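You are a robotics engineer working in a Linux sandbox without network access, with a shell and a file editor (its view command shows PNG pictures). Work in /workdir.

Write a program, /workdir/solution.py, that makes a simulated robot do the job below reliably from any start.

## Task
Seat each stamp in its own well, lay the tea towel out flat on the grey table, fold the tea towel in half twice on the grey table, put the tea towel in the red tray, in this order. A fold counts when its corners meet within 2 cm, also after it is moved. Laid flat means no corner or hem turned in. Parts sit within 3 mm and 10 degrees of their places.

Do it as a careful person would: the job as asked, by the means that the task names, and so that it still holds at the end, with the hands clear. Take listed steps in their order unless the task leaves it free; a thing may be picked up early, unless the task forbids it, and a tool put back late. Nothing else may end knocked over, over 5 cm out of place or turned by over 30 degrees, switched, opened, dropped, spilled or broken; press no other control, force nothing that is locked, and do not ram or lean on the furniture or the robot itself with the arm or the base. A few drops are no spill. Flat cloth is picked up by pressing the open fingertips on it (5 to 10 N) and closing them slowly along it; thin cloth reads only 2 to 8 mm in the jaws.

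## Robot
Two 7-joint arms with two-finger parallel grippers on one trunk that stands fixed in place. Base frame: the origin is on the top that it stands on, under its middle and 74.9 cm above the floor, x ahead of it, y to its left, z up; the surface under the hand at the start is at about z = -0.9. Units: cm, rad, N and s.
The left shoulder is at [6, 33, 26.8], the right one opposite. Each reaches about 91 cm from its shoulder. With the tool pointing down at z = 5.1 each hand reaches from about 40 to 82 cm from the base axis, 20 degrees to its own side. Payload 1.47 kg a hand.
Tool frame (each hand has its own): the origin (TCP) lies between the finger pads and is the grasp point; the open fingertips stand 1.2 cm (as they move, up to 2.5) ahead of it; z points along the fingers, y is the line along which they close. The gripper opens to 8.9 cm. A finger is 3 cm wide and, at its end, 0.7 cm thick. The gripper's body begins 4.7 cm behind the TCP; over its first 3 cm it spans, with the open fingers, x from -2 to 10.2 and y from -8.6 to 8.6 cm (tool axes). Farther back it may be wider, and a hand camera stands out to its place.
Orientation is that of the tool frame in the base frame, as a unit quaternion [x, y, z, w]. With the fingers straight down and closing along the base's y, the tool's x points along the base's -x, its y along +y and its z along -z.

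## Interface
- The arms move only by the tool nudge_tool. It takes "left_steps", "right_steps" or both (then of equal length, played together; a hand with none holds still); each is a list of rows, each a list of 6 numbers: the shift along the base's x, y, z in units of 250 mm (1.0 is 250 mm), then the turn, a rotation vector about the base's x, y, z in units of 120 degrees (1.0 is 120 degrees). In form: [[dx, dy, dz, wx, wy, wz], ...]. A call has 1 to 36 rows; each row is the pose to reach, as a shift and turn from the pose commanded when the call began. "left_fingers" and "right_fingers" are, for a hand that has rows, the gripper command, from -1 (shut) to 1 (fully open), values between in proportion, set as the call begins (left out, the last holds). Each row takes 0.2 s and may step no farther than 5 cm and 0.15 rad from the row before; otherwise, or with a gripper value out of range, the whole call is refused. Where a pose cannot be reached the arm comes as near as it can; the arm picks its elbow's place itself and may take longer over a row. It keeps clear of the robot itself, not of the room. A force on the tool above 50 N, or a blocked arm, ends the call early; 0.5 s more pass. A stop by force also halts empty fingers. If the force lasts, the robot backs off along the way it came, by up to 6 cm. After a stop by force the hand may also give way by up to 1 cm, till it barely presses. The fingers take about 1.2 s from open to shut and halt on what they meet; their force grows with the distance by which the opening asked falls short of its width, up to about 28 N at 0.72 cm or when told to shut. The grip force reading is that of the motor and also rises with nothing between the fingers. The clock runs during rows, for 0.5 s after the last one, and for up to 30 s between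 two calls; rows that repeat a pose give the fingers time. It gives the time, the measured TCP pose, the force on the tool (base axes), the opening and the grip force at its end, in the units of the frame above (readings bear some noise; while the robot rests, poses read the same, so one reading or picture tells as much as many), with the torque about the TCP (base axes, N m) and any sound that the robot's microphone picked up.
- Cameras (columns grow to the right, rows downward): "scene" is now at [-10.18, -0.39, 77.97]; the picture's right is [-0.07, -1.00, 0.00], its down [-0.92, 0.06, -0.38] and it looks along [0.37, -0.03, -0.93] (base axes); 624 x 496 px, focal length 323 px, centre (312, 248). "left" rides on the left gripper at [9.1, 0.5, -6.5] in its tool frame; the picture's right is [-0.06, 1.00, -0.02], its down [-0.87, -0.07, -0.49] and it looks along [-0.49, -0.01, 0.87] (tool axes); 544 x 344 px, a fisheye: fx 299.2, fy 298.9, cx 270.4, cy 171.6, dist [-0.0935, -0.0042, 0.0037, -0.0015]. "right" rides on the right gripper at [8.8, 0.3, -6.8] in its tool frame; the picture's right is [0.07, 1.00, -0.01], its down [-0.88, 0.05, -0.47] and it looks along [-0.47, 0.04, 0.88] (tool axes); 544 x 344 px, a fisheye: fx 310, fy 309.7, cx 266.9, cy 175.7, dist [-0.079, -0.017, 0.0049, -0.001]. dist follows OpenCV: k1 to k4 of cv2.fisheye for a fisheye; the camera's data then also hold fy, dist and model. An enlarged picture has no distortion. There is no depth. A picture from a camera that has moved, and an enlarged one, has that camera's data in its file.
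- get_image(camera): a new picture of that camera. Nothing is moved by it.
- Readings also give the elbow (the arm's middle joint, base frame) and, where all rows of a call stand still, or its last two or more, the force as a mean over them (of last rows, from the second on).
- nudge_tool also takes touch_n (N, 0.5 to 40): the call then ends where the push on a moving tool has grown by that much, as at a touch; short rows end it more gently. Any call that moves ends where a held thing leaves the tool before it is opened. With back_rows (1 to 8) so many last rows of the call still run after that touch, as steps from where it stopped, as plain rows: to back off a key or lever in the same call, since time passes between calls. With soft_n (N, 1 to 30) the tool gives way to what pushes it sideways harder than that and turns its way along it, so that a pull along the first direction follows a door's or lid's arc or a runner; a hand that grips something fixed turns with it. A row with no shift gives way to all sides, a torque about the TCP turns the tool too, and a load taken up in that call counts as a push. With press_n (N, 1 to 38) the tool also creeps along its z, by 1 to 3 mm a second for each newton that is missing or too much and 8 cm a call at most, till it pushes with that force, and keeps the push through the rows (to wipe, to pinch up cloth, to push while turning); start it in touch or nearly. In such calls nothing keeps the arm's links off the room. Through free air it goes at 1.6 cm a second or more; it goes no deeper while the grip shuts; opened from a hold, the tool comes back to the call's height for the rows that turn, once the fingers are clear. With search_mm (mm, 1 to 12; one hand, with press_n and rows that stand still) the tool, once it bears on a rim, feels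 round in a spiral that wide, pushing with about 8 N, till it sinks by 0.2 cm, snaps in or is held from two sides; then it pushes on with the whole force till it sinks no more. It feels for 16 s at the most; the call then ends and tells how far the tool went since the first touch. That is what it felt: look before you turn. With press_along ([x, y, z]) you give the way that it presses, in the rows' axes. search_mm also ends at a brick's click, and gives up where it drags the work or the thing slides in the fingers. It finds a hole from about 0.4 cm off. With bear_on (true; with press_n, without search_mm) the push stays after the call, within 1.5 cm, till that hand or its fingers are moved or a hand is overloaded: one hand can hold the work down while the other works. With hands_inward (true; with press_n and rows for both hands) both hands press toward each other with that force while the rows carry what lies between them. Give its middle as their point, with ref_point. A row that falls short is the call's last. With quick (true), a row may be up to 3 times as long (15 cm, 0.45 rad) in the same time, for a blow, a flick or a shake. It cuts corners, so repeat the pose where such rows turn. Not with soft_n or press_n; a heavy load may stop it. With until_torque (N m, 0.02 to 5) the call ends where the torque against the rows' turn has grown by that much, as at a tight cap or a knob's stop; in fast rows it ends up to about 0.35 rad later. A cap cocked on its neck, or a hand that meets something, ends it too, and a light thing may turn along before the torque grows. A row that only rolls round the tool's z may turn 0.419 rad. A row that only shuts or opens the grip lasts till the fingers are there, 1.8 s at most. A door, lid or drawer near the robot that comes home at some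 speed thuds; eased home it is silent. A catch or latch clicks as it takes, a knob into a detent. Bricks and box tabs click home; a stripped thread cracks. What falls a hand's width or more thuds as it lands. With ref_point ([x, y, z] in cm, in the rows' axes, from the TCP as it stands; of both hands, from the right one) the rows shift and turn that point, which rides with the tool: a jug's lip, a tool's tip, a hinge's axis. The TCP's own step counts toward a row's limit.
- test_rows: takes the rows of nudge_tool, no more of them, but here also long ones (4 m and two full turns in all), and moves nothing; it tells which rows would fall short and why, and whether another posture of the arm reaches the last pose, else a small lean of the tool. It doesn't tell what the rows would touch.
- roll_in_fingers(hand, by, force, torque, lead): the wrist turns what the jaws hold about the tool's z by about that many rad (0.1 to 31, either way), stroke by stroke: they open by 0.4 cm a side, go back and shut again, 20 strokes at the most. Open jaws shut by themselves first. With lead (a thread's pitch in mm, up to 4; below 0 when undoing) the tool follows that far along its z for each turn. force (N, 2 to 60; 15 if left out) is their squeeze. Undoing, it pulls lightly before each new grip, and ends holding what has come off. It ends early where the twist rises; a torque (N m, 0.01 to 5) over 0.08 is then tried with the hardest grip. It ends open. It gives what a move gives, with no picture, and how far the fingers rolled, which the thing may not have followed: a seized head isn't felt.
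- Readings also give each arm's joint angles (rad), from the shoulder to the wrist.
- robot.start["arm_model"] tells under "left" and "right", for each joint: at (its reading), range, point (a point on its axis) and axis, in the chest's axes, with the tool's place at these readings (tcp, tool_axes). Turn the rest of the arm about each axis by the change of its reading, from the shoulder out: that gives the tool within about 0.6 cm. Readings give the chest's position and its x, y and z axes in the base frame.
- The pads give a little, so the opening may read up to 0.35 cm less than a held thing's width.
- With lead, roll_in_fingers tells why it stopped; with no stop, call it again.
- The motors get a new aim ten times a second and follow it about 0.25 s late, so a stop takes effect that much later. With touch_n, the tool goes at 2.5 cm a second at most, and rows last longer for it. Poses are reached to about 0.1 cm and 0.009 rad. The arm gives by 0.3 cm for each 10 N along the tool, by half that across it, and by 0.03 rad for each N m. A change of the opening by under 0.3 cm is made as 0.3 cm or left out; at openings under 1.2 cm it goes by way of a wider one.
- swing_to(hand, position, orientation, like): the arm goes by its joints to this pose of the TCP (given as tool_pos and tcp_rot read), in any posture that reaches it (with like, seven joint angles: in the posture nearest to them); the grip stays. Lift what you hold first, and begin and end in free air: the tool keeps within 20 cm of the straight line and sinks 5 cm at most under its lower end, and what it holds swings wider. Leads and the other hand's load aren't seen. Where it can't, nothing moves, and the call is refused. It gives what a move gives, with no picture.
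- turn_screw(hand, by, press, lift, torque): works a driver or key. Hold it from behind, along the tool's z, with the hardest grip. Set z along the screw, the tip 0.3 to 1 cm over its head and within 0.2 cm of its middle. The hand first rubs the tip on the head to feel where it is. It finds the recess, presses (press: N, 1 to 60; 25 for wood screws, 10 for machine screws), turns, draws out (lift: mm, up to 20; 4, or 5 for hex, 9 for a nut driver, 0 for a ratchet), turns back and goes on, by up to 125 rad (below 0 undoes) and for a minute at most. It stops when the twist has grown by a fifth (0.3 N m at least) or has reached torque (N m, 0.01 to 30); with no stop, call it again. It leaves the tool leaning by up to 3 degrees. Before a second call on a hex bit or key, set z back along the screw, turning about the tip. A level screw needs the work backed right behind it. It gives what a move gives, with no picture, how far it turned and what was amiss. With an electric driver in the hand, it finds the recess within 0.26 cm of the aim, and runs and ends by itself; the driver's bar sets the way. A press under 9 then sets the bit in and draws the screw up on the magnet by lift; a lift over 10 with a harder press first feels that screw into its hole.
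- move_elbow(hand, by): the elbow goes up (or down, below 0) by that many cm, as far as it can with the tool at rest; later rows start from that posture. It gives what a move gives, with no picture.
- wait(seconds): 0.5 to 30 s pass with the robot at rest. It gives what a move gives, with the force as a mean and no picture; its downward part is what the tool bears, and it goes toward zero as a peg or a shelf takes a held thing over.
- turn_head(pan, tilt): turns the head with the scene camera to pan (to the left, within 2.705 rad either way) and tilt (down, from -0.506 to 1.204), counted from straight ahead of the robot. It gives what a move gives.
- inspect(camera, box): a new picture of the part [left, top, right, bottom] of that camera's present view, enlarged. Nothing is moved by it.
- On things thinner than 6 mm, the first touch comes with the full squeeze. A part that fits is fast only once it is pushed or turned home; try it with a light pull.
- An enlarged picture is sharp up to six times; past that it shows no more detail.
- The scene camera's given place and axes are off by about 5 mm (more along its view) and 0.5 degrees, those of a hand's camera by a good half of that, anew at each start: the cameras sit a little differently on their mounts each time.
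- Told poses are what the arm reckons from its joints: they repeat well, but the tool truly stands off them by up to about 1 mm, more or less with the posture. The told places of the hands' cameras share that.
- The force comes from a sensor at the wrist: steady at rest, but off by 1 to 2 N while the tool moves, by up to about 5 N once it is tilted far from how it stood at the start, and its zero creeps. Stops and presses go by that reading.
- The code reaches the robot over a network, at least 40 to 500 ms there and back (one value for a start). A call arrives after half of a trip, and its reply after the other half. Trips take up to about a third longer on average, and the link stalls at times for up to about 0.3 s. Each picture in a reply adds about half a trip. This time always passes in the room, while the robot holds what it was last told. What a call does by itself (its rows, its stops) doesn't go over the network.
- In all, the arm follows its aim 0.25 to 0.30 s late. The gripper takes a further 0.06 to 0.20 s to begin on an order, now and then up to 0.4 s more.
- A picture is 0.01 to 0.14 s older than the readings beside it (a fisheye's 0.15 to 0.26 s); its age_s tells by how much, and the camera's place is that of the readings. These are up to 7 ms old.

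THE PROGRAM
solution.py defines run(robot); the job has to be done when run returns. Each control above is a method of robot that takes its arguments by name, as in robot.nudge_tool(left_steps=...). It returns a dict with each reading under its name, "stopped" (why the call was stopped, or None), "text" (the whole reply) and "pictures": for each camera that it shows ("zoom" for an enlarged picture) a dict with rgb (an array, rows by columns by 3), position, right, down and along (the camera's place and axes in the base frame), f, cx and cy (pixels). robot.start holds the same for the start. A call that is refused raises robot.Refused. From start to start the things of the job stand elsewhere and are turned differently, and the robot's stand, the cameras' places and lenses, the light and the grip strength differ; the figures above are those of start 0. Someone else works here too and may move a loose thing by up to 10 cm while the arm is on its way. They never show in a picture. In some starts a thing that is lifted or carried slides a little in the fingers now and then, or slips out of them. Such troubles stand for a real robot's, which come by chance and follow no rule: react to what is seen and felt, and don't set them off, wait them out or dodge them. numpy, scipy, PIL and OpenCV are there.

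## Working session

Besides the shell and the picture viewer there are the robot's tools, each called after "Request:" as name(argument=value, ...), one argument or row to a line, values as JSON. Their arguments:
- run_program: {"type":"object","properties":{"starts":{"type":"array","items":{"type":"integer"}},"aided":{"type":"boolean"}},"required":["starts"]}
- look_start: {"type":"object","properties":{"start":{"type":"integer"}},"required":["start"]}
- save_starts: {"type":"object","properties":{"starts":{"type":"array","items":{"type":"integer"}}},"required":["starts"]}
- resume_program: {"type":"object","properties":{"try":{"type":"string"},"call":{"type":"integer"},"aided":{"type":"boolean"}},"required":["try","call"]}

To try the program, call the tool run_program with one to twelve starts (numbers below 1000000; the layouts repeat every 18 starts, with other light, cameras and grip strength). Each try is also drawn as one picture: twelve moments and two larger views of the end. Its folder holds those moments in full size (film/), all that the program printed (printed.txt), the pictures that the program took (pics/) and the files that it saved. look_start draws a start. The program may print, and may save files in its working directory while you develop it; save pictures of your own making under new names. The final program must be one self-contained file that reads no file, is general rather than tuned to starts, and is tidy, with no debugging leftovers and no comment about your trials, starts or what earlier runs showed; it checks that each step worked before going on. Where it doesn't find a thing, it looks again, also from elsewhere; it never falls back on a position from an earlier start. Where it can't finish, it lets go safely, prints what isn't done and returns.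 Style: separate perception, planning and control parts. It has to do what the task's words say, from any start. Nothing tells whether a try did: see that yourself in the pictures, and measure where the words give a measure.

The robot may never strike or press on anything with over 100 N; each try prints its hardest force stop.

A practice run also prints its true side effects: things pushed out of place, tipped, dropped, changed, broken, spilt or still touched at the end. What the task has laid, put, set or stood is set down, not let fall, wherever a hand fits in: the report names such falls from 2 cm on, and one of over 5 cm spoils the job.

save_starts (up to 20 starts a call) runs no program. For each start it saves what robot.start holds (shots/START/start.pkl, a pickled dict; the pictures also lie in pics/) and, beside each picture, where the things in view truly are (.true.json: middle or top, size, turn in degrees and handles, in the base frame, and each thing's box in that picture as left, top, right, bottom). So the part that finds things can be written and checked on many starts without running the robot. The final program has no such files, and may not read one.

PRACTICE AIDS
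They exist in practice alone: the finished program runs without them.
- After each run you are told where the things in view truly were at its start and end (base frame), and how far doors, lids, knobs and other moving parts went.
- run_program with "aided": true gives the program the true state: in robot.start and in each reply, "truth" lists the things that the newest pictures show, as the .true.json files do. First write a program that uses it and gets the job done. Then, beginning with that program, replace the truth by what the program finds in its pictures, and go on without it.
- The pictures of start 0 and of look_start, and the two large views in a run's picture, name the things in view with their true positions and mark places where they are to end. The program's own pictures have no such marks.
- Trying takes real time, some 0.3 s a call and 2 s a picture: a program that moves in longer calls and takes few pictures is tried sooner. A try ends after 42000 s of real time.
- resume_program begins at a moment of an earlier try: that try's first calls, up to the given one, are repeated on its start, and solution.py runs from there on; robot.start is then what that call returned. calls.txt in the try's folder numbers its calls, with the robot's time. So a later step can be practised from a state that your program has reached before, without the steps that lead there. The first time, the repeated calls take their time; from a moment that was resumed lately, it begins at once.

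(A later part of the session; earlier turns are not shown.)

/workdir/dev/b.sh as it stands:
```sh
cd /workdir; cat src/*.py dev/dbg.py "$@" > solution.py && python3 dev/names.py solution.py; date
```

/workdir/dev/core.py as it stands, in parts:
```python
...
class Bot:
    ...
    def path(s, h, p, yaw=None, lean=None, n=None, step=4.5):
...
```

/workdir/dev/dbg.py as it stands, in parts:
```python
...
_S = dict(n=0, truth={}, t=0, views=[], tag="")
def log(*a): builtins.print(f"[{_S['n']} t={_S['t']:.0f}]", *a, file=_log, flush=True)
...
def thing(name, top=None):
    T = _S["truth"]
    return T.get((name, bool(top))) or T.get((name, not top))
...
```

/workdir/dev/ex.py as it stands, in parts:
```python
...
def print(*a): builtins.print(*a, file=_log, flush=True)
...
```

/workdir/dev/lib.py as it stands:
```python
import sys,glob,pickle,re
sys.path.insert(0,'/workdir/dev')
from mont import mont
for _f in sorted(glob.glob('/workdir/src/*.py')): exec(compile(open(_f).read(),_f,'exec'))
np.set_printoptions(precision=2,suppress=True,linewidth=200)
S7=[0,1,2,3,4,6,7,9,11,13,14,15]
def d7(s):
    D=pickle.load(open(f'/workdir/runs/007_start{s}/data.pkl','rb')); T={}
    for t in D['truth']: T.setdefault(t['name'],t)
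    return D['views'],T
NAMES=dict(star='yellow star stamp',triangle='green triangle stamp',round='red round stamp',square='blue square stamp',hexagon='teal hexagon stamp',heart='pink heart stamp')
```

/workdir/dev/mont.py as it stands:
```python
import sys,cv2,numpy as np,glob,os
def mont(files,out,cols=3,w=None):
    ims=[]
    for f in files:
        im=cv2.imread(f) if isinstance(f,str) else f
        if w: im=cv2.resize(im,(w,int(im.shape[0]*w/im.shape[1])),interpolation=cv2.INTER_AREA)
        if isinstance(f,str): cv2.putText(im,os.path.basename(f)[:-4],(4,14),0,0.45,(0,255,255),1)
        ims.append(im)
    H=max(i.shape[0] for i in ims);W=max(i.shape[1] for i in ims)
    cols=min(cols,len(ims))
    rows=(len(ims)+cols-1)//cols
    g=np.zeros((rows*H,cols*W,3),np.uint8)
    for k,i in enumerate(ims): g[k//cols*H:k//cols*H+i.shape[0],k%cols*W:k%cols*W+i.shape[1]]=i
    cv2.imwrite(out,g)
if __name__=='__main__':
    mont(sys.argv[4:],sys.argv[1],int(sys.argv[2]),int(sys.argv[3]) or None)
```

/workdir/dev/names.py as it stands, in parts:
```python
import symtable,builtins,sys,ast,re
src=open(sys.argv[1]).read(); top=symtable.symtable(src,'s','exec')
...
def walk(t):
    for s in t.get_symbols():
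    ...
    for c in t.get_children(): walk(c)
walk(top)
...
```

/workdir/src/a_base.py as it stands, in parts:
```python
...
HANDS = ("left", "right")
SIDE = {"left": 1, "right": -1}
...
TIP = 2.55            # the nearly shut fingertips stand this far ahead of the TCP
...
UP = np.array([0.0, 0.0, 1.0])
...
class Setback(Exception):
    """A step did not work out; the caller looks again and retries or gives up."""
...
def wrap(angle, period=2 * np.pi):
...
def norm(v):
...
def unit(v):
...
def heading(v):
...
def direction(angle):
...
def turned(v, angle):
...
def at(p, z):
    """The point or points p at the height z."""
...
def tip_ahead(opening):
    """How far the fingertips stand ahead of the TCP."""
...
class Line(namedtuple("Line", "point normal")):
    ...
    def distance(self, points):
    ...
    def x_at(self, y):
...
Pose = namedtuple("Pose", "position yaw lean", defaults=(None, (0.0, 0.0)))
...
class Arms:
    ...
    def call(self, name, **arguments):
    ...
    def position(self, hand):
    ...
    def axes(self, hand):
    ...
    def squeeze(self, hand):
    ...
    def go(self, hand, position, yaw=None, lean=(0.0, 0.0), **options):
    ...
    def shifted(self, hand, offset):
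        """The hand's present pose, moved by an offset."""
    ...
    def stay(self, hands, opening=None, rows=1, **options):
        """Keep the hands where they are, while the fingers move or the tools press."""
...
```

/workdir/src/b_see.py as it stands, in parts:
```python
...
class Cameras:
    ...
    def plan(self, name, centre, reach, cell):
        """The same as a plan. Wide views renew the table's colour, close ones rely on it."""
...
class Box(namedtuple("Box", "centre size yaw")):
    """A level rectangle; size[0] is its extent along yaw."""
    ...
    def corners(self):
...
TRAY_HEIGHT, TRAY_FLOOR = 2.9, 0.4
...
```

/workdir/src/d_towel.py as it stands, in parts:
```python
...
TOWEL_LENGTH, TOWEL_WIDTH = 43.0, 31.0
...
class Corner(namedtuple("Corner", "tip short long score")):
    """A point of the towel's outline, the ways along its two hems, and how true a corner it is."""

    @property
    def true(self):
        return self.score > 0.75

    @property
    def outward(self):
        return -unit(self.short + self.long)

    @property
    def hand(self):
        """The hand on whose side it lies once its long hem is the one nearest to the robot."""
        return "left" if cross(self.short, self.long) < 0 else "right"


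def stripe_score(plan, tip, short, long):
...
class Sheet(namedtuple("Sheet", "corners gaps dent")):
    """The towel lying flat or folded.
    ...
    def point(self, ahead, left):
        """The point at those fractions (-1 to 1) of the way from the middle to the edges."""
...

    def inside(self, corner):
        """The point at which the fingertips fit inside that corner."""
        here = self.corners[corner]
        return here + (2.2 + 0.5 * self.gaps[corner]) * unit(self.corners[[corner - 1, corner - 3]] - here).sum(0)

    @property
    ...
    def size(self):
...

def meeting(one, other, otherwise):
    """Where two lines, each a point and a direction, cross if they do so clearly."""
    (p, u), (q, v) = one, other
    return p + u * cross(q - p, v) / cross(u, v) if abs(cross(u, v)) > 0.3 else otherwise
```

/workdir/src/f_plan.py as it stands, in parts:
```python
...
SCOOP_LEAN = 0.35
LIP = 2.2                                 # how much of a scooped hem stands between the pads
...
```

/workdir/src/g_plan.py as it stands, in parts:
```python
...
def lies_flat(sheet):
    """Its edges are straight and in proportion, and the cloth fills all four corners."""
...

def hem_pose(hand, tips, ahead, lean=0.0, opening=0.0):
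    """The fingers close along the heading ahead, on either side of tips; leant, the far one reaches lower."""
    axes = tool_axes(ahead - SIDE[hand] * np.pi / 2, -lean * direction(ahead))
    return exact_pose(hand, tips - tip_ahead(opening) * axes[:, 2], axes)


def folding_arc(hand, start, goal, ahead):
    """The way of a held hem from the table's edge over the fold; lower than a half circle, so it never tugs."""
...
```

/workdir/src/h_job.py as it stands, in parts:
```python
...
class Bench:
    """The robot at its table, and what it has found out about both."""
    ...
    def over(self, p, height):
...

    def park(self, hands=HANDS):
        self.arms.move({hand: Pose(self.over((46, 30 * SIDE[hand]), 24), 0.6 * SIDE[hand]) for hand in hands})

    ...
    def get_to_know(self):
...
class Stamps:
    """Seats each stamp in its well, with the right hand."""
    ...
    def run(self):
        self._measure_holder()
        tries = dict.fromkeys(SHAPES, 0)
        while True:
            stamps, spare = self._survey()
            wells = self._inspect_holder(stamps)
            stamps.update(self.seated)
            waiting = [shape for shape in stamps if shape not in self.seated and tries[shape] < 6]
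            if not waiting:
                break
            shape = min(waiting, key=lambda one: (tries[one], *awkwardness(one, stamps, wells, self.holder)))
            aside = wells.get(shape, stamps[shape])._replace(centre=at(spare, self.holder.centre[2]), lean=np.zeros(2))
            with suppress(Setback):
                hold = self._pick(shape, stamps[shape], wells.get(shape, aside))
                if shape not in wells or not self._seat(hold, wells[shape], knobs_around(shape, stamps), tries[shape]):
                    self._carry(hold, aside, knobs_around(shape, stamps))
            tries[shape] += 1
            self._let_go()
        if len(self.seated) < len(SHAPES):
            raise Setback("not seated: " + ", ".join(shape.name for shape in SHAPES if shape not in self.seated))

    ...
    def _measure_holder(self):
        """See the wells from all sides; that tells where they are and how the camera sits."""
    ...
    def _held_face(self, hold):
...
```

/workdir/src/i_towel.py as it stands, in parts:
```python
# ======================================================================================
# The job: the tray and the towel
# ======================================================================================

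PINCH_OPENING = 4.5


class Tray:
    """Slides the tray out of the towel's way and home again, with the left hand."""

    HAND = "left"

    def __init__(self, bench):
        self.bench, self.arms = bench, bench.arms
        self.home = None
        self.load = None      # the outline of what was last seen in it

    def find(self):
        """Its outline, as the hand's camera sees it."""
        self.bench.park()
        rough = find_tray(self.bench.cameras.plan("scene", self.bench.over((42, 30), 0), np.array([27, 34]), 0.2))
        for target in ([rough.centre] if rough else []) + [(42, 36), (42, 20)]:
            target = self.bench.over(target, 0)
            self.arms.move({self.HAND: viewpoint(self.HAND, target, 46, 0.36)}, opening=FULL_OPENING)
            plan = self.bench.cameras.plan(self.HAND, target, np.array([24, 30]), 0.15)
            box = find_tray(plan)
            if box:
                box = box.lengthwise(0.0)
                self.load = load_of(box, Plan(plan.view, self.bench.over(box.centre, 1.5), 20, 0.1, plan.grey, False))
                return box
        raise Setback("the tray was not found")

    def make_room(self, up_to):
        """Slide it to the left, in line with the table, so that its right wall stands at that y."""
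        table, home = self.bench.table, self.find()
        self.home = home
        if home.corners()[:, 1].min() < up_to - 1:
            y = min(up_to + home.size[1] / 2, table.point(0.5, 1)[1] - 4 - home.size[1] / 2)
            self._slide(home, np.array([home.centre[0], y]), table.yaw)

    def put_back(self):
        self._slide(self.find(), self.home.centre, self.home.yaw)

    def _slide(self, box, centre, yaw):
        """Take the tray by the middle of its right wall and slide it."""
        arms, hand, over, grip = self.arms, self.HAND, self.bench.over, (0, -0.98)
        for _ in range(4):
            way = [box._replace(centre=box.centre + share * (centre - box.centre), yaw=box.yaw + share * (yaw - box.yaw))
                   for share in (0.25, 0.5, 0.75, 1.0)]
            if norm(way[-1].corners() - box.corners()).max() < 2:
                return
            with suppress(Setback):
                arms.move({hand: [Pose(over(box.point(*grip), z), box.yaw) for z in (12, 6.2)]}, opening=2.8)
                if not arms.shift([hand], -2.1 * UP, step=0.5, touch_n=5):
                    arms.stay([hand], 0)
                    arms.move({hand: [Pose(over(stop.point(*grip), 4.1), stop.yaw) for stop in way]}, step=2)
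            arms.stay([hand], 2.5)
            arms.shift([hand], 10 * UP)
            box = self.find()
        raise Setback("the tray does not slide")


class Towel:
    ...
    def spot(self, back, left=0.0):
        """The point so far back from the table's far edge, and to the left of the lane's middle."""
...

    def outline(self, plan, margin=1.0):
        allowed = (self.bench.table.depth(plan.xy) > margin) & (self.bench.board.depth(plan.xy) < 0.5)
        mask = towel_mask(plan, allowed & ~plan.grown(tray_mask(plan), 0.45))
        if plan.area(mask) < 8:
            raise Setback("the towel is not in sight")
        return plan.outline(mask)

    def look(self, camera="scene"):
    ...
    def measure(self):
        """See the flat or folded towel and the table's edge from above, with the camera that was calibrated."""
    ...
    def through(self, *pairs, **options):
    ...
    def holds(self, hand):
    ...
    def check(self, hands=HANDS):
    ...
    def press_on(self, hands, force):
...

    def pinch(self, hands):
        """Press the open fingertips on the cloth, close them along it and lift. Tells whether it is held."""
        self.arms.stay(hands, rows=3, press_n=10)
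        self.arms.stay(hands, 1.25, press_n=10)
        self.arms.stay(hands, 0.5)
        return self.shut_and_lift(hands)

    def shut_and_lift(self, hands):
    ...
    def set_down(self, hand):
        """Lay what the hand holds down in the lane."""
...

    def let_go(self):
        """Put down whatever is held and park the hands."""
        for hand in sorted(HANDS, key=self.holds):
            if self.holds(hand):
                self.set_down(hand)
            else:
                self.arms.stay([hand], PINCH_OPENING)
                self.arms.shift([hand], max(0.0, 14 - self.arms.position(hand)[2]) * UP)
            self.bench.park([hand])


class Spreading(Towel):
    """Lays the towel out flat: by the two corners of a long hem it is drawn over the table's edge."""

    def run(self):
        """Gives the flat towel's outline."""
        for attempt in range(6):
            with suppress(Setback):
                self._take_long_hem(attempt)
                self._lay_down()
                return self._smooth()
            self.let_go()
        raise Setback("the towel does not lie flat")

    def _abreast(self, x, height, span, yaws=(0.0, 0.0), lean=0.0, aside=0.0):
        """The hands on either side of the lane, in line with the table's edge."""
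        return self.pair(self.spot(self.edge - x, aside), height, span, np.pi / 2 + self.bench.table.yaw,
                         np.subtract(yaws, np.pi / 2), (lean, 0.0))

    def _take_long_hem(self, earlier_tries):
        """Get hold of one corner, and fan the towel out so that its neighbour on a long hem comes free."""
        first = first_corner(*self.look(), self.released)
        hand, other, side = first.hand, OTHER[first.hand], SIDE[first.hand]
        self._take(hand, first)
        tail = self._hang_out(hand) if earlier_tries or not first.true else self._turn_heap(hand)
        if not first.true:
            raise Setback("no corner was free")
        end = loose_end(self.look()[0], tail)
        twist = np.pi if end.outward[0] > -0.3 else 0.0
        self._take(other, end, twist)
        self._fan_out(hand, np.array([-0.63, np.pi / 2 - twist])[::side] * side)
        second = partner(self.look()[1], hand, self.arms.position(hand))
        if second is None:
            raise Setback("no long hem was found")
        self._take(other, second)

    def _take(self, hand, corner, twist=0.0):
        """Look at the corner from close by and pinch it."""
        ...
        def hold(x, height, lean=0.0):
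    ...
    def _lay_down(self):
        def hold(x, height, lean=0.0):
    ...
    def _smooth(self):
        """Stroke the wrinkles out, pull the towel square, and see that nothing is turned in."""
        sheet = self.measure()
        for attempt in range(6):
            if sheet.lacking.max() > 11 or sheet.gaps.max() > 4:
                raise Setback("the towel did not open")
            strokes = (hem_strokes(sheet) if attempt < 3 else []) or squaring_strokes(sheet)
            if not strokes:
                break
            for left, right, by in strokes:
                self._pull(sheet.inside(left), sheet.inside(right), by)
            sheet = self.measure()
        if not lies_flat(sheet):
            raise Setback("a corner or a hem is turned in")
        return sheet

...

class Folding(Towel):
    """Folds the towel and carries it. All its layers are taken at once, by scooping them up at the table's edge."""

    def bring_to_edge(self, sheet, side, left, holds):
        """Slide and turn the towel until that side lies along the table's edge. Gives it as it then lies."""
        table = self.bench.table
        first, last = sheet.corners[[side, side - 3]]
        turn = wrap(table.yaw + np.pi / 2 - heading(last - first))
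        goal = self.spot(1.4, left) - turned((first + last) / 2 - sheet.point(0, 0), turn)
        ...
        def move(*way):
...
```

View /workdir/out/m.png

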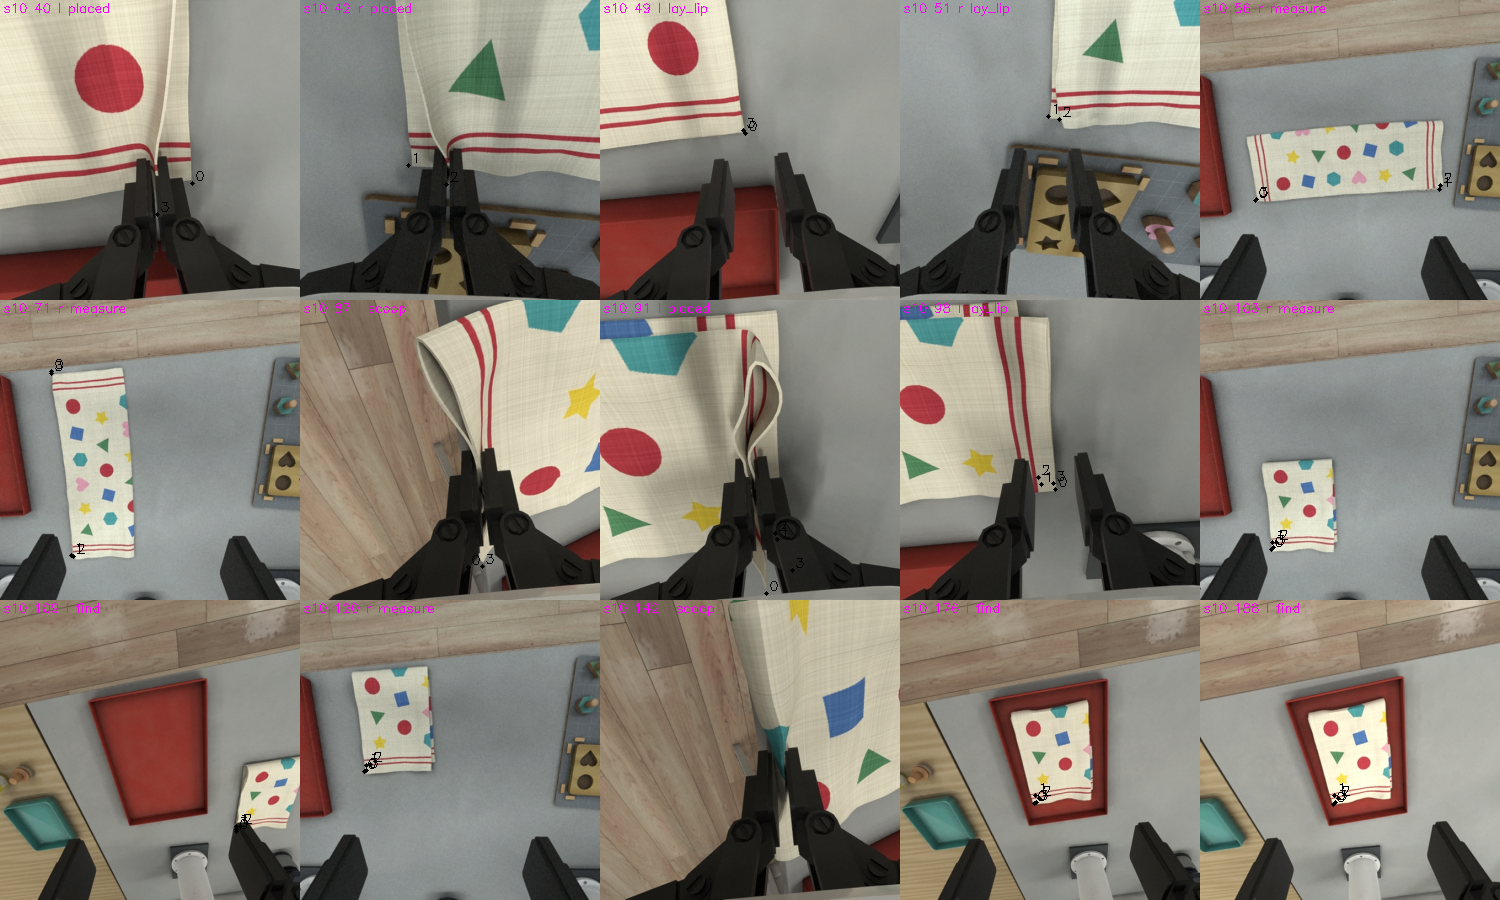

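```bash
cd /workdir
python3 - <<'E'
s=open('src/d_towel.py').read()
s=s.replace('''    def inside(self, corner):
        """The point at which the fingertips fit inside that corner."""
        here = self.corners[corner]
        return here + (2.2 + 0.5 * self.gaps[corner]) * unit(self.corners[[corner - 1, corner - 3]] - here).sum(0)
''','''    @property
    def yaw(self):
        """The heading at right angles to the far edge."""
        return heading(self.corners[0] - self.corners[3]) - np.pi / 2

    def rolled(self, quarters):
        """The same sheet, with another edge counted as the far one."""
        return Sheet(np.roll(self.corners, quarters, 0), np.roll(self.gaps, quarters), self.dent)

    def inside(self, corner, by=2.2):
        """The point so far inside both edges at that corner."""
        here = self.corners[corner]
        return here + (by + 0.5 * self.gaps[corner]) * unit(self.corners[[corner - 1, corner - 3]] - here).sum(0)
''')
open('src/d_towel.py','w').write(s)

s=open('src/g_plan.py').read()
s=s.replace('''def hem_pose(''','''class Stage(namedtuple("Stage", "size slack presses grips")):
    """How the towel lies at the table's edge when flat, folded once or folded twice.

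    size is its depth and breadth, slack by how much a poor fold may enlarge them. presses and grips
    tell where the hands slide it and where they take its far edge, in fractions of the half extents.
    """

    def facing(self, sheet):
        """The sheet with the edge that is to be taken as its far one, or None if it is out of shape."""
        def fits(one):
            excess = one.sides - np.tile(self.size, 2)
            return (excess > -2.5).all() and (excess < np.tile(self.slack, 2)).all() and one.gaps.max() < 2.6

        return max(filter(fits, map(sheet.rolled, range(4))), key=lambda one: np.cos(one.yaw - 0.6), default=None)


FLAT = Stage((TOWEL_WIDTH, TOWEL_LENGTH), (3, 3), {"left": (0.85, 0.76), "right": (0.85, -0.76)},
             {"left": 0.93, "right": -0.93})
HALVED = Stage((TOWEL_LENGTH, TOWEL_WIDTH / 2), (2.6, 1.5), {"left": (0.78, 0), "right": (-0.78, 0)}, {"left": 0.0})
QUARTERED = Stage((TOWEL_LENGTH / 2, TOWEL_WIDTH / 2), (1.9, 2.4), {"left": (0.3, 0)}, {"left": 0.0})


def hem_pose(''')
s+='''
def lifting_way(hand, start, ahead):
    """The way that peels the folded towel off the table, until it hangs from the hand."""
    return [hem_pose(hand, start + at(-back * direction(ahead), up), ahead, SCOOP_LEAN)
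            for back, up in ((1, 5), (4, 11), (9, 16), (14, 20), (15, 24))]


def loading_way(hand, tray, z):
    """The way that draws the hanging towel in over the tray's near wall, which combs its layers straight."""
    wall, end = tray.point(-1, 0.04), min(tray.size[0] - 4.0, 24.5)
    way = ((-5, 25), (-5, 21), (3, 19.5), (10, 15.5), (15, 10), (18.5, 5), (end - 1, 2.4), (end, 1.6))
    return [hem_pose(hand, at(wall + ahead * direction(tray.yaw), z + up), tray.yaw, np.interp(ahead, (-5, 10), (0.5, SCOOP_LEAN)))
            for ahead, up in way]

'''
open('src/g_plan.py','w').write(s)

s=open('src/h_job.py').read()
s=s.replace('''    def park(self, hands=HANDS):
        self.arms.move({hand: Pose(self.over((46, 30 * SIDE[hand]), 24)''','''    def park(self, hands=HANDS, aside=30):
        self.arms.move({hand: Pose(self.over((46, aside * SIDE[hand]), 24)''')
s=s.replace('''        self._measure_holder()
        tries''','''        if self.holder is None:
            self._measure_holder()
        tries''')
open('src/h_job.py','w').write(s)

s=open('src/i_towel.py').read()
s=s.replace('''        """Slide it to the left, in line with the table, so that its right wall stands at that y."""''','''        """Slide it to the left along the table's far edge, so that its right wall stands at that y."""''')
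s=s.replace('''        if home.corners()[:, 1].min() < up_to - 1:
            y = min(up_to + home.size[1] / 2, table.point(0.5, 1)[1] - 4 - home.size[1] / 2)
            self._slide(home, np.array([home.centre[0], y]), table.yaw)
''','''        y = min(up_to, table.point(0.5, 1)[1] - 4 - box.size[1]) + box.size[1] / 2
        return self._slide(box, np.array([table.edge(1).x_at(y) - 2 - box.size[0] / 2, y]), table.yaw)
''').replace('''        table, home = self.bench.table, self.find()
        self.home = home
''','''        table, box = self.bench.table, self.find()
        self.home = self.home or box
''').replace(".max() < 2:\n                return\n",".max() < 2:\n                return box\n").replace('''right wall and slide it."""''','''right wall and slide it. Gives where it then stands."""''')
s=s.replace('''        self._slide(self.find(), self.home.centre, self.home.yaw)''','''        if self.home:
            self._slide(self.find(), self.home.centre, self.home.yaw)''')
s=s.replace('''    def __init__(self, bench):
        self.bench, self.arms, self.cameras, self.over = bench, bench.arms, bench.cameras, bench.over
''','''    def __init__(self, bench, tray):
        self.bench, self.arms, self.cameras, self.over, self.tray = bench, bench.arms, bench.cameras, bench.over, tray
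''')
s=s.replace('''    def outline(self, plan, margin''','''    def clear_lane(self):
        return self.tray.make_room(self.lane + TOWEL_LENGTH / 2 + 6.5)

    def outline(self, plan, margin''')
s=s.replace('''    def pinch(self, hands):''','''    def pat(self, points, yaw, height):
        """Press the cloth down at a point for each hand."""
        self.arms.move({hand: Pose(self.over(point, 9), yaw) for hand, point in points.items()}, opening=1.5)
        self.arms.move({hand: Pose(self.over(point, TIP + height), yaw) for hand, point in points.items()}, step=2)
        self.press_on(points, 6)
        self.arms.shift(points, 5 * UP, step=3)

    def pinch(self, hands):''')
a=s.index("    def let_go(self):"); b=s.index("    def _abreast(")
s=s[:a]+'''    def let_go(self):
        """Put down whatever is held and park the hands."""
        for hand in sorted(HANDS, key=self.holds):
            with suppress(Setback):
                if self.holds(hand):
                    self.set_down(hand)
                else:
                    self.arms.stay([hand], 3.0)
                    self.arms.shift([hand], max(0.0, 14 - self.arms.position(hand)[2]) * UP)
                self.bench.park([hand])


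class Spreading(Towel):
    """Lays the towel out flat: by the two corners of a long hem it is drawn over the table's edge."""

    def run(self, earlier_tries):
        self.clear_lane()
        self.bench.park()
        self._take_long_hem(earlier_tries)
        self._lay_down()
        return self._smooth()

'''+s[b:]
s=s.replace('''        self._take(hand, first)
''','''        if side * (first.tip[1] - self.lane) < -14:
            self.bench.park([other], 48)
        self._take(hand, first)
''')
s=s.replace('''            sheet = self.measure()
        if not lies_flat(sheet):''','''            sheet = self.measure()
        for _ in range(2):
            if sheet.gaps.max() > 0.85:
                for corner in np.flatnonzero(sheet.gaps > 0.85):
                    self._brush(sheet, corner)
                sheet = self.measure()
        if not lies_flat(sheet):''')
s=s[:s.index("class Folding(Towel):")].rstrip()+'''

    def _brush(self, sheet, corner):
        """Stroke outward just over a corner, to turn down a tip that stands up."""
        hand, yaw = HANDS[corner // 2], self.bench.table.yaw + np.pi / 4 * (1 if corner % 2 else -1)
        self.through(self._abreast(38, 14, 44), opening=0.5)
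        self.arms.go(hand, self.over(sheet.inside(corner, 3.5), 6), yaw)
        self.arms.move({hand: [Pose(self.over(sheet.inside(corner, by), TIP + 0.4), yaw) for by in (3.5, -1.5)]}, step=0.8)
        self.arms.shift([hand], 5 * UP)
        self.pat({hand: sheet.inside(corner, 0.5)}, yaw, 0.5)


class Folding(Towel):
    """Folds the towel and carries it. All its layers are taken at once, by scooping them up at the table's edge."""

    def first_fold(self, flat):
        half = self._fold(FLAT, flat, 1.6, 1.0)
        self._in_shape(HALVED, half)
        self.bench.park()
        self.pat({"left": half.inside(0, 1.2), "right": half.inside(3, 1.2)}, self.bench.table.yaw, 0.8)
        return self.measure()

    def second_fold(self, half):
        packet = self._in_shape(QUARTERED, self._fold(HALVED, half, 2.9, 1.5))
        self.bench.park()
        for corner in (2, 1):
            self.pat({"left": packet.inside(corner, 1.3)}, self.bench.table.yaw - np.pi / 2, 1.1)
        return self._in_shape(QUARTERED, self.measure())

    def put_in_tray(self, packet):
        """Take the folded towel by its fold and lay it into the tray, its open end first."""
        arms, hand, tray = self.arms, "left", self.clear_lane()
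        self._take_far_edge(QUARTERED, packet)
        arms.move({hand: lifting_way(hand, self._tips(hand), self.bench.table.yaw)}, step=2)
        self.check([hand])
        way = loading_way(hand, tray, self.bench.z)
        arms.move({hand: way[:1]}, step=2)
        arms.stay([hand], rows=3)
        self.check([hand])
        arms.move({hand: way[1:]}, step=1.5)
        self.check([hand])
        arms.stay([hand], 2.2, rows=2)
        arms.shift([hand], -6 * arms.axes(hand)[:, 2], step=1.5)
        load = self._load()
        for ahead, left in ((0.8, 0), (-0.8, -0.75), (-0.8, 0.75)):
            self.pat({hand: load.point(ahead, left)}, tray.yaw - np.pi / 2, TRAY_FLOOR + 1.1)
        self._load()

    def take_from_tray(self):
        """Bring a towel that landed badly in the tray back onto the table."""
        self.tray.find()
        if self.tray.load:
            self.arms.move({"left": [Pose(self.over(self.tray.load.centre, z), 0.0) for z in (14, 4.4)]}, 3, PINCH_OPENING)
            self.press_on(["left"], 6)
            if self.pinch(["left"]):
                self.arms.move({"left": [Pose(self.over(point, 42)) for point in (self.tray.load.centre, self.spot(22))]}, 3)
            self.let_go()

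    def _load(self):
        self.tray.find()
        load = self.tray.load
        if load is None or np.abs(load.size - QUARTERED.size - 0.7).max() > 2.8:
            raise Setback("the towel does not lie folded in the tray")
        return load

    @staticmethod
    def _in_shape(stage, sheet):
        sheet = stage.facing(sheet)
        if sheet is None:
            raise Setback("the towel's corners do not meet")
        return sheet

    def _tips(self, hand):
        return self.arms.position(hand) + TIP * self.arms.axes(hand)[:, 2]

    def _fold(self, stage, sheet, short, height):
        """Lay the far hem onto the near one. The fingertips stop short of it by the length of cloth that they hold."""
        sheet = self._take_far_edge(stage, sheet)
        yaw = self.bench.table.yaw
        feet = {hand: self.over(sheet.point(-1, left) + short * direction(yaw), height) for hand, left in stage.grips.items()}
        self.arms.move({hand: folding_arc(hand, self._tips(hand), foot, yaw) for hand, foot in feet.items()}, step=2)
        self.check(feet)
        self._lay_lip(feet, stage.grips, yaw)
        return self.measure()

    def _take_far_edge(self, stage, sheet):
        """Bring the towel to the table's edge and scoop it up there. Gives the place of what stays on the table."""
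        for _ in range(5):
            sheet, table = self._in_shape(stage, sheet), self.bench.table
            goal = self.spot(1.4, 0 if stage is FLAT else 11 - self.lane)
            hems = {hand: sheet.point(1, left) for hand, left in stage.grips.items()}
            self.bench.park()
            if np.abs(table.edge(1).distance(sheet.corners[[0, 3]]) - 1.4).max() > 0.6 or norm(sheet.point(1, 0) - goal) > 3:
                self._slide({hand: sheet.point(*place) for hand, place in stage.presses.items()}, sheet, goal)
            elif self._hover(hems):
                self._scoop(hems)
                drawn = table.edge(1).distance(sheet.point(1, 0)) + LIP - 0.1
                return sheet._replace(corners=sheet.corners + drawn * direction(table.yaw))
            sheet = self.measure()
        raise Setback("the towel does not come to the table's edge")

    def _slide(self, points, sheet, goal):
        """Press the spread fingertips on the towel and move it as a whole, until its far edge lies square at goal."""
        def route(hand, shares, z):
            return [Pose(at(middle + share * shift + turned(points[hand] - middle, share * turn), z), sheet.yaw + share * turn)
                    for share in shares]

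        arms, opening, middle, turn = self.arms, 7.0, sheet.point(0, 0), wrap(self.bench.table.yaw - sheet.yaw)
        shift = goal - turned(sheet.point(1, 0) - middle, turn) - middle
        arms.move({hand: route(hand, [0], self.bench.z + 10) for hand in points}, opening=opening)
        arms.move({hand: route(hand, [0], self.bench.z + tip_ahead(opening) + 0.9) for hand in points}, step=3)
        self.press_on(points, 4)
        shares = np.linspace(0, 1, 2 + int(abs(turn) / 0.12))[1:]
        arms.move({hand: route(hand, shares, arms.position(hand)[2]) for hand in points}, step=1.5, press_n=4)
        arms.shift(points, 6 * UP, step=3)

    def _scoop_poses(self, hems, height):
        """Poses with the near fingertip at that height over the hem, and the far one beyond the table's edge."""
        yaw, half = self.bench.table.yaw, SCOOP_OPENING / 2
        to_middle = at((half * np.cos(SCOOP_LEAN) - LIP) * direction(yaw), -half * np.sin(SCOOP_LEAN))
        return {hand: hem_pose(hand, self.over(hem, height) + to_middle, yaw, SCOOP_LEAN, SCOOP_OPENING)
                for hand, hem in hems.items()}

    def _hover(self, hems):
        """Bring the hands over the hem. Tells whether it is still there."""
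        self.arms.move(self._scoop_poses(hems, 6), opening=SCOOP_OPENING)
        with suppress(Setback):
            plans = {hand: self.cameras.plan(hand, self.over(hem, 0.4), 9, 0.06) for hand, hem in hems.items()}
            return all(hem_lies_at(self.outline(plans[hand], 0.2), hem, hand, self.bench.table.yaw) for hand, hem in hems.items())
        return False

    def _scoop(self, hems):
        """The near finger draws the hem over the table's edge, and the far one turns it up between the pads."""
        arms, edge = self.arms, self.bench.table.edge(1)
        arms.move(self._scoop_poses(hems, 0.5), step=2)
        self.press_on(hems, 5)
        for width in (SCOOP_OPENING, 3.5, 2.2, 1.25):
            inside = 0.1 + width / 2 * np.sin(SCOOP_LEAN) ** 2
            arms.move({hand: arms.shifted(hand, at((inside - edge.distance(self._tips(hand))) * edge.normal, 0))
                       for hand in hems}, 0.4, width, press_n=5)
        self.shut_and_lift(hems)
        self.check(hems)

    def _lay_lip(self, feet, outward, yaw):
        """Let go of the upturned hem, stroke it down with the far finger and press it."""
        arms, opening = self.arms, 2.5
        way = ((0, 0, 0.6), (0.25, 1, 0.6), (1.85, 1, 0.5), (3, 1, 0), (4.4, 1.5, -0.1), (4, 1, 0.5), (2.7, 0.5, 0.5), (2.7, 0.5, -0.1))
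        arms.stay(feet, opening, rows=2)
        arms.move({hand: [hem_pose(hand, foot + at(turned((-back, out * outward[hand]), yaw), up), yaw) for back, out, up in way]
                   for hand, foot in feet.items()}, step=0.8)
        self.press_on(feet, 6)
        arms.shift(feet, 7 * UP, step=2)

'''
s=s.replace("PINCH_OPENING = 4.5\n","PINCH_OPENING = 4.5\nSCOOP_OPENING = 5.0\n")
open('src/i_towel.py','w').write(s)

s=open('src/d_towel.py').read()
s=s.replace('''def meeting(''','''def hem_lies_at(outline, point, hand, ahead):
    """Whether the towel's far edge runs through the point, judged on the side of that hand's camera."""
    places = turned(outline - point, -ahead)
    beside = places[np.abs(places[:, 1] + 4 * SIDE[hand]) < 1.5, 0]
    return len(beside) > 0 and abs(beside.max()) < 1.1


def meeting(''')
open('src/d_towel.py','w').write(s)
open('src/z_run.py','w').write('''
# ======================================================================================
# The job as a whole
# ======================================================================================

STEPS = ("seat the stamps", "lay the towel out flat", "fold it once", "fold it again", "put it in the tray")


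class Job:
    def __init__(self, robot):
        self.bench = Bench(robot)
        self.stamps, self.tray = Stamps(self.bench), Tray(self.bench)
        self.done = 0         # how many of the steps stand done

    def work(self):
        self.bench.get_to_know()
        self.stamps.run()
        spreading, folding = Spreading(self.bench, self.tray), Folding(self.bench, self.tray)
        for attempt in range(8):
            self.done = 1
            try:
                sheet = spreading.run(attempt)
                for step in (folding.first_fold, folding.second_fold, folding.put_in_tray):
                    self.done += 1
                    sheet = step(sheet)
                self.done += 1
                return
            except Setback as setback:
                print(f"Starting over with the towel: {setback}.")
            folding.let_go()
            with suppress(Setback):
                folding.take_from_tray()
        self.done = 1
        raise Setback("the towel could not be folded and put away")

    def check_stamps(self):
        if self.done:
            self.stamps.run()


def run(robot):
    job = Job(robot)
    for part in (job.work, job.tray.put_back, job.check_stamps, job.bench.park):
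        try:
            part()
        except Setback as setback:
            print(f"Gave up: {setback}.")
    print("Not done: " + ", ".join(STEPS[job.done:]) + "." if STEPS[job.done:] else "All steps are done.")

''')
E
cat > dev/full.py <<'E'
# ---- logs for whole runs
def _sb(self, *a):
    Exception.__init__(self, *a); log("SETBACK", *a, [f.name for f in traceback.extract_stack()[-5:-1] if f.name != "g"])
Setback.__init__ = _sb
def wrap_log(cls, name, after=None, before=None):
    f = getattr(cls, name)
    def g(self, *a, **k):
        _S["tag"] = name
        if before: before(self, *a)
        r = f(self, *a, **k)
        if after: after(self, r, *a)
        return r
    setattr(cls, name, g)
def aided(): return bool(_S["truth"])
def spread(s, tag):
    if not aided(): return log(tag)
    s.arms.call("get_image", camera="scene"); t = thing("tea towel"); C = np.array(t["own_corners"])
    log(tag, "d03 d12 d01 d32", [float(norm(C[i] - C[j]).round(1)) for i, j in ((0, 3), (1, 2), (0, 1), (3, 2))], "all", norm(C - C[:, None]).max().round(1), t["lies_open"], "C", C.tolist(), "yaw", round(s.bench.table.yaw, 3), "z", round(s.bench.z, 2))
def jaws(s, hands, tag, reach=8):
    _S["tag"] = tag
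    if aided():
        for h in hands: s.cameras.look(h, s.arms.position(h) + 2.0 * s.arms.axes(h)[:, 2], reach)
def hands_log(s, hands): return [(h[0], (s.arms.position(h) + TIP * s.arms.axes(h)[:, 2]).round(2).tolist(), s.arms.opening(h), s.arms.squeeze(h)) for h in hands]
wrap_log(Bench, "get_to_know", lambda s, r: log("TABLE", round(s.z, 2), s.table))
wrap_log(Stamps, "_pick", lambda s, r, shape, *a: log("PICK", shape.name, s._held_face(r).centre, s.arms.opening("right")))
wrap_log(Stamps, "_seat", lambda s, r, hold, well, *a: log("SEAT", r, s._held_face(hold).centre - well.centre))
wrap_log(Stamps, "run", lambda s, r: log("STAMPS DONE"))
wrap_log(Towel, "look", lambda s, r, *a: log("LOOK", round(cv2.contourArea(r[0].astype(np.float32))), [(c.tip.round(1).tolist(), round(float(c.score), 2), c.hand[0]) for c in r[1] if c.score > 0.5]))
wrap_log(Towel, "measure", lambda s, r: log("SHEET", r.corners.astype(float).round(1).tolist(), "sides", r.sides, "skew", round(r.skew, 2), "gaps", r.gaps, "dent", round(r.dent, 2)))
wrap_log(Towel, "pinch", lambda s, r, hands: log("PINCH", r, hands_log(s, hands)))
wrap_log(Spreading, "_stretch", lambda s, r, *a: log("SPAN", round(r, 1)))
wrap_log(Spreading, "_brush", lambda s, r, sheet, c: log("BRUSH", c))
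wrap_log(Spreading, "run", lambda s, r, *a: spread(s, "FLAT"))
wrap_log(Tray, "find", lambda s, r: log("TRAY", r.centre, r.size, round(np.degrees(r.yaw), 1), s.load and (s.load.centre - r.centre, s.load.size)))
wrap_log(Tray, "put_back", lambda s, r: spread(s, "HOME"))
wrap_log(Folding, "_scoop", lambda s, r, h: (log("SCOOP", hands_log(s, h)), spread(s, "scooped")))
wrap_log(Folding, "_hover", lambda s, r, h: r or log("HOVER failed"))
wrap_log(Folding, "_lay_lip", lambda s, r, *a: spread(s, "laid"), lambda s, h, *a: (log("FEET", hands_log(s, h)), spread(s, "placed"), jaws(s, h, "placed")))
wrap_log(Folding, "first_fold", lambda s, r, *a: spread(s, "FOLD1"))
wrap_log(Folding, "second_fold", lambda s, r, *a: spread(s, "FOLD2"))
wrap_log(Folding, "_load", None, lambda s: spread(s, "LOADED"))
_run0 = run
def run(robot):
    try: _run0(robot); log("END")
    except Exception as e: log("END", repr(e), traceback.format_exc()[-700:])
E
cat > dev/sl.sh <<'E'
# sl.sh RUN starts...: short logs
r=$1; shift
for s in "$@"; do echo "== $s"; grep -h "${PAT:-SPAN\|SETBACK\|SHEET\|END\|FLAT\|FOLD\|LOADED\|HOME\|DONE\|HOVER\|BRUSH}" runs/$(printf %03d $r)_start$s/log.txt | sed 's/SHEET \[\[.*\]\] sides/S/; s/ C \[\[.*//; s/ d03 d12 d01 d32//; s/ t=[0-9]*//; s/; the commanded pose is now the measured one//; s/\(\.[0-9]\)[0-9]*/\1/g; s/  */ /g' | cut -c1-150; done
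E
sh dev/b.sh dev/full.py
```

```text
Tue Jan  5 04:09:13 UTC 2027
```

```bash
cd /workdir && sh dev/b.sh dev/full.py && python3 -c "
import sys; sys.path.insert(0,'dev')
from lib import *
s=Sheet(np.array([[47.2, 23.6], [31.4, 21.7], [34.8, -21.6], [50.5, -20.3]]),np.zeros(4),0)
print(HALVED.facing(s).yaw, FLAT.facing(s), loading_way('left',Box(np.array([41,42.]),np.array([27,22.]),0),0)[0])"
```

```text
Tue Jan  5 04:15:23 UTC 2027
-4.592710491107245 None Pose(position=array([23.72, 42.44, 27.24]), yaw=np.float64(-1.5707963267948966), lean=array([-0.14,  0.19]))
```

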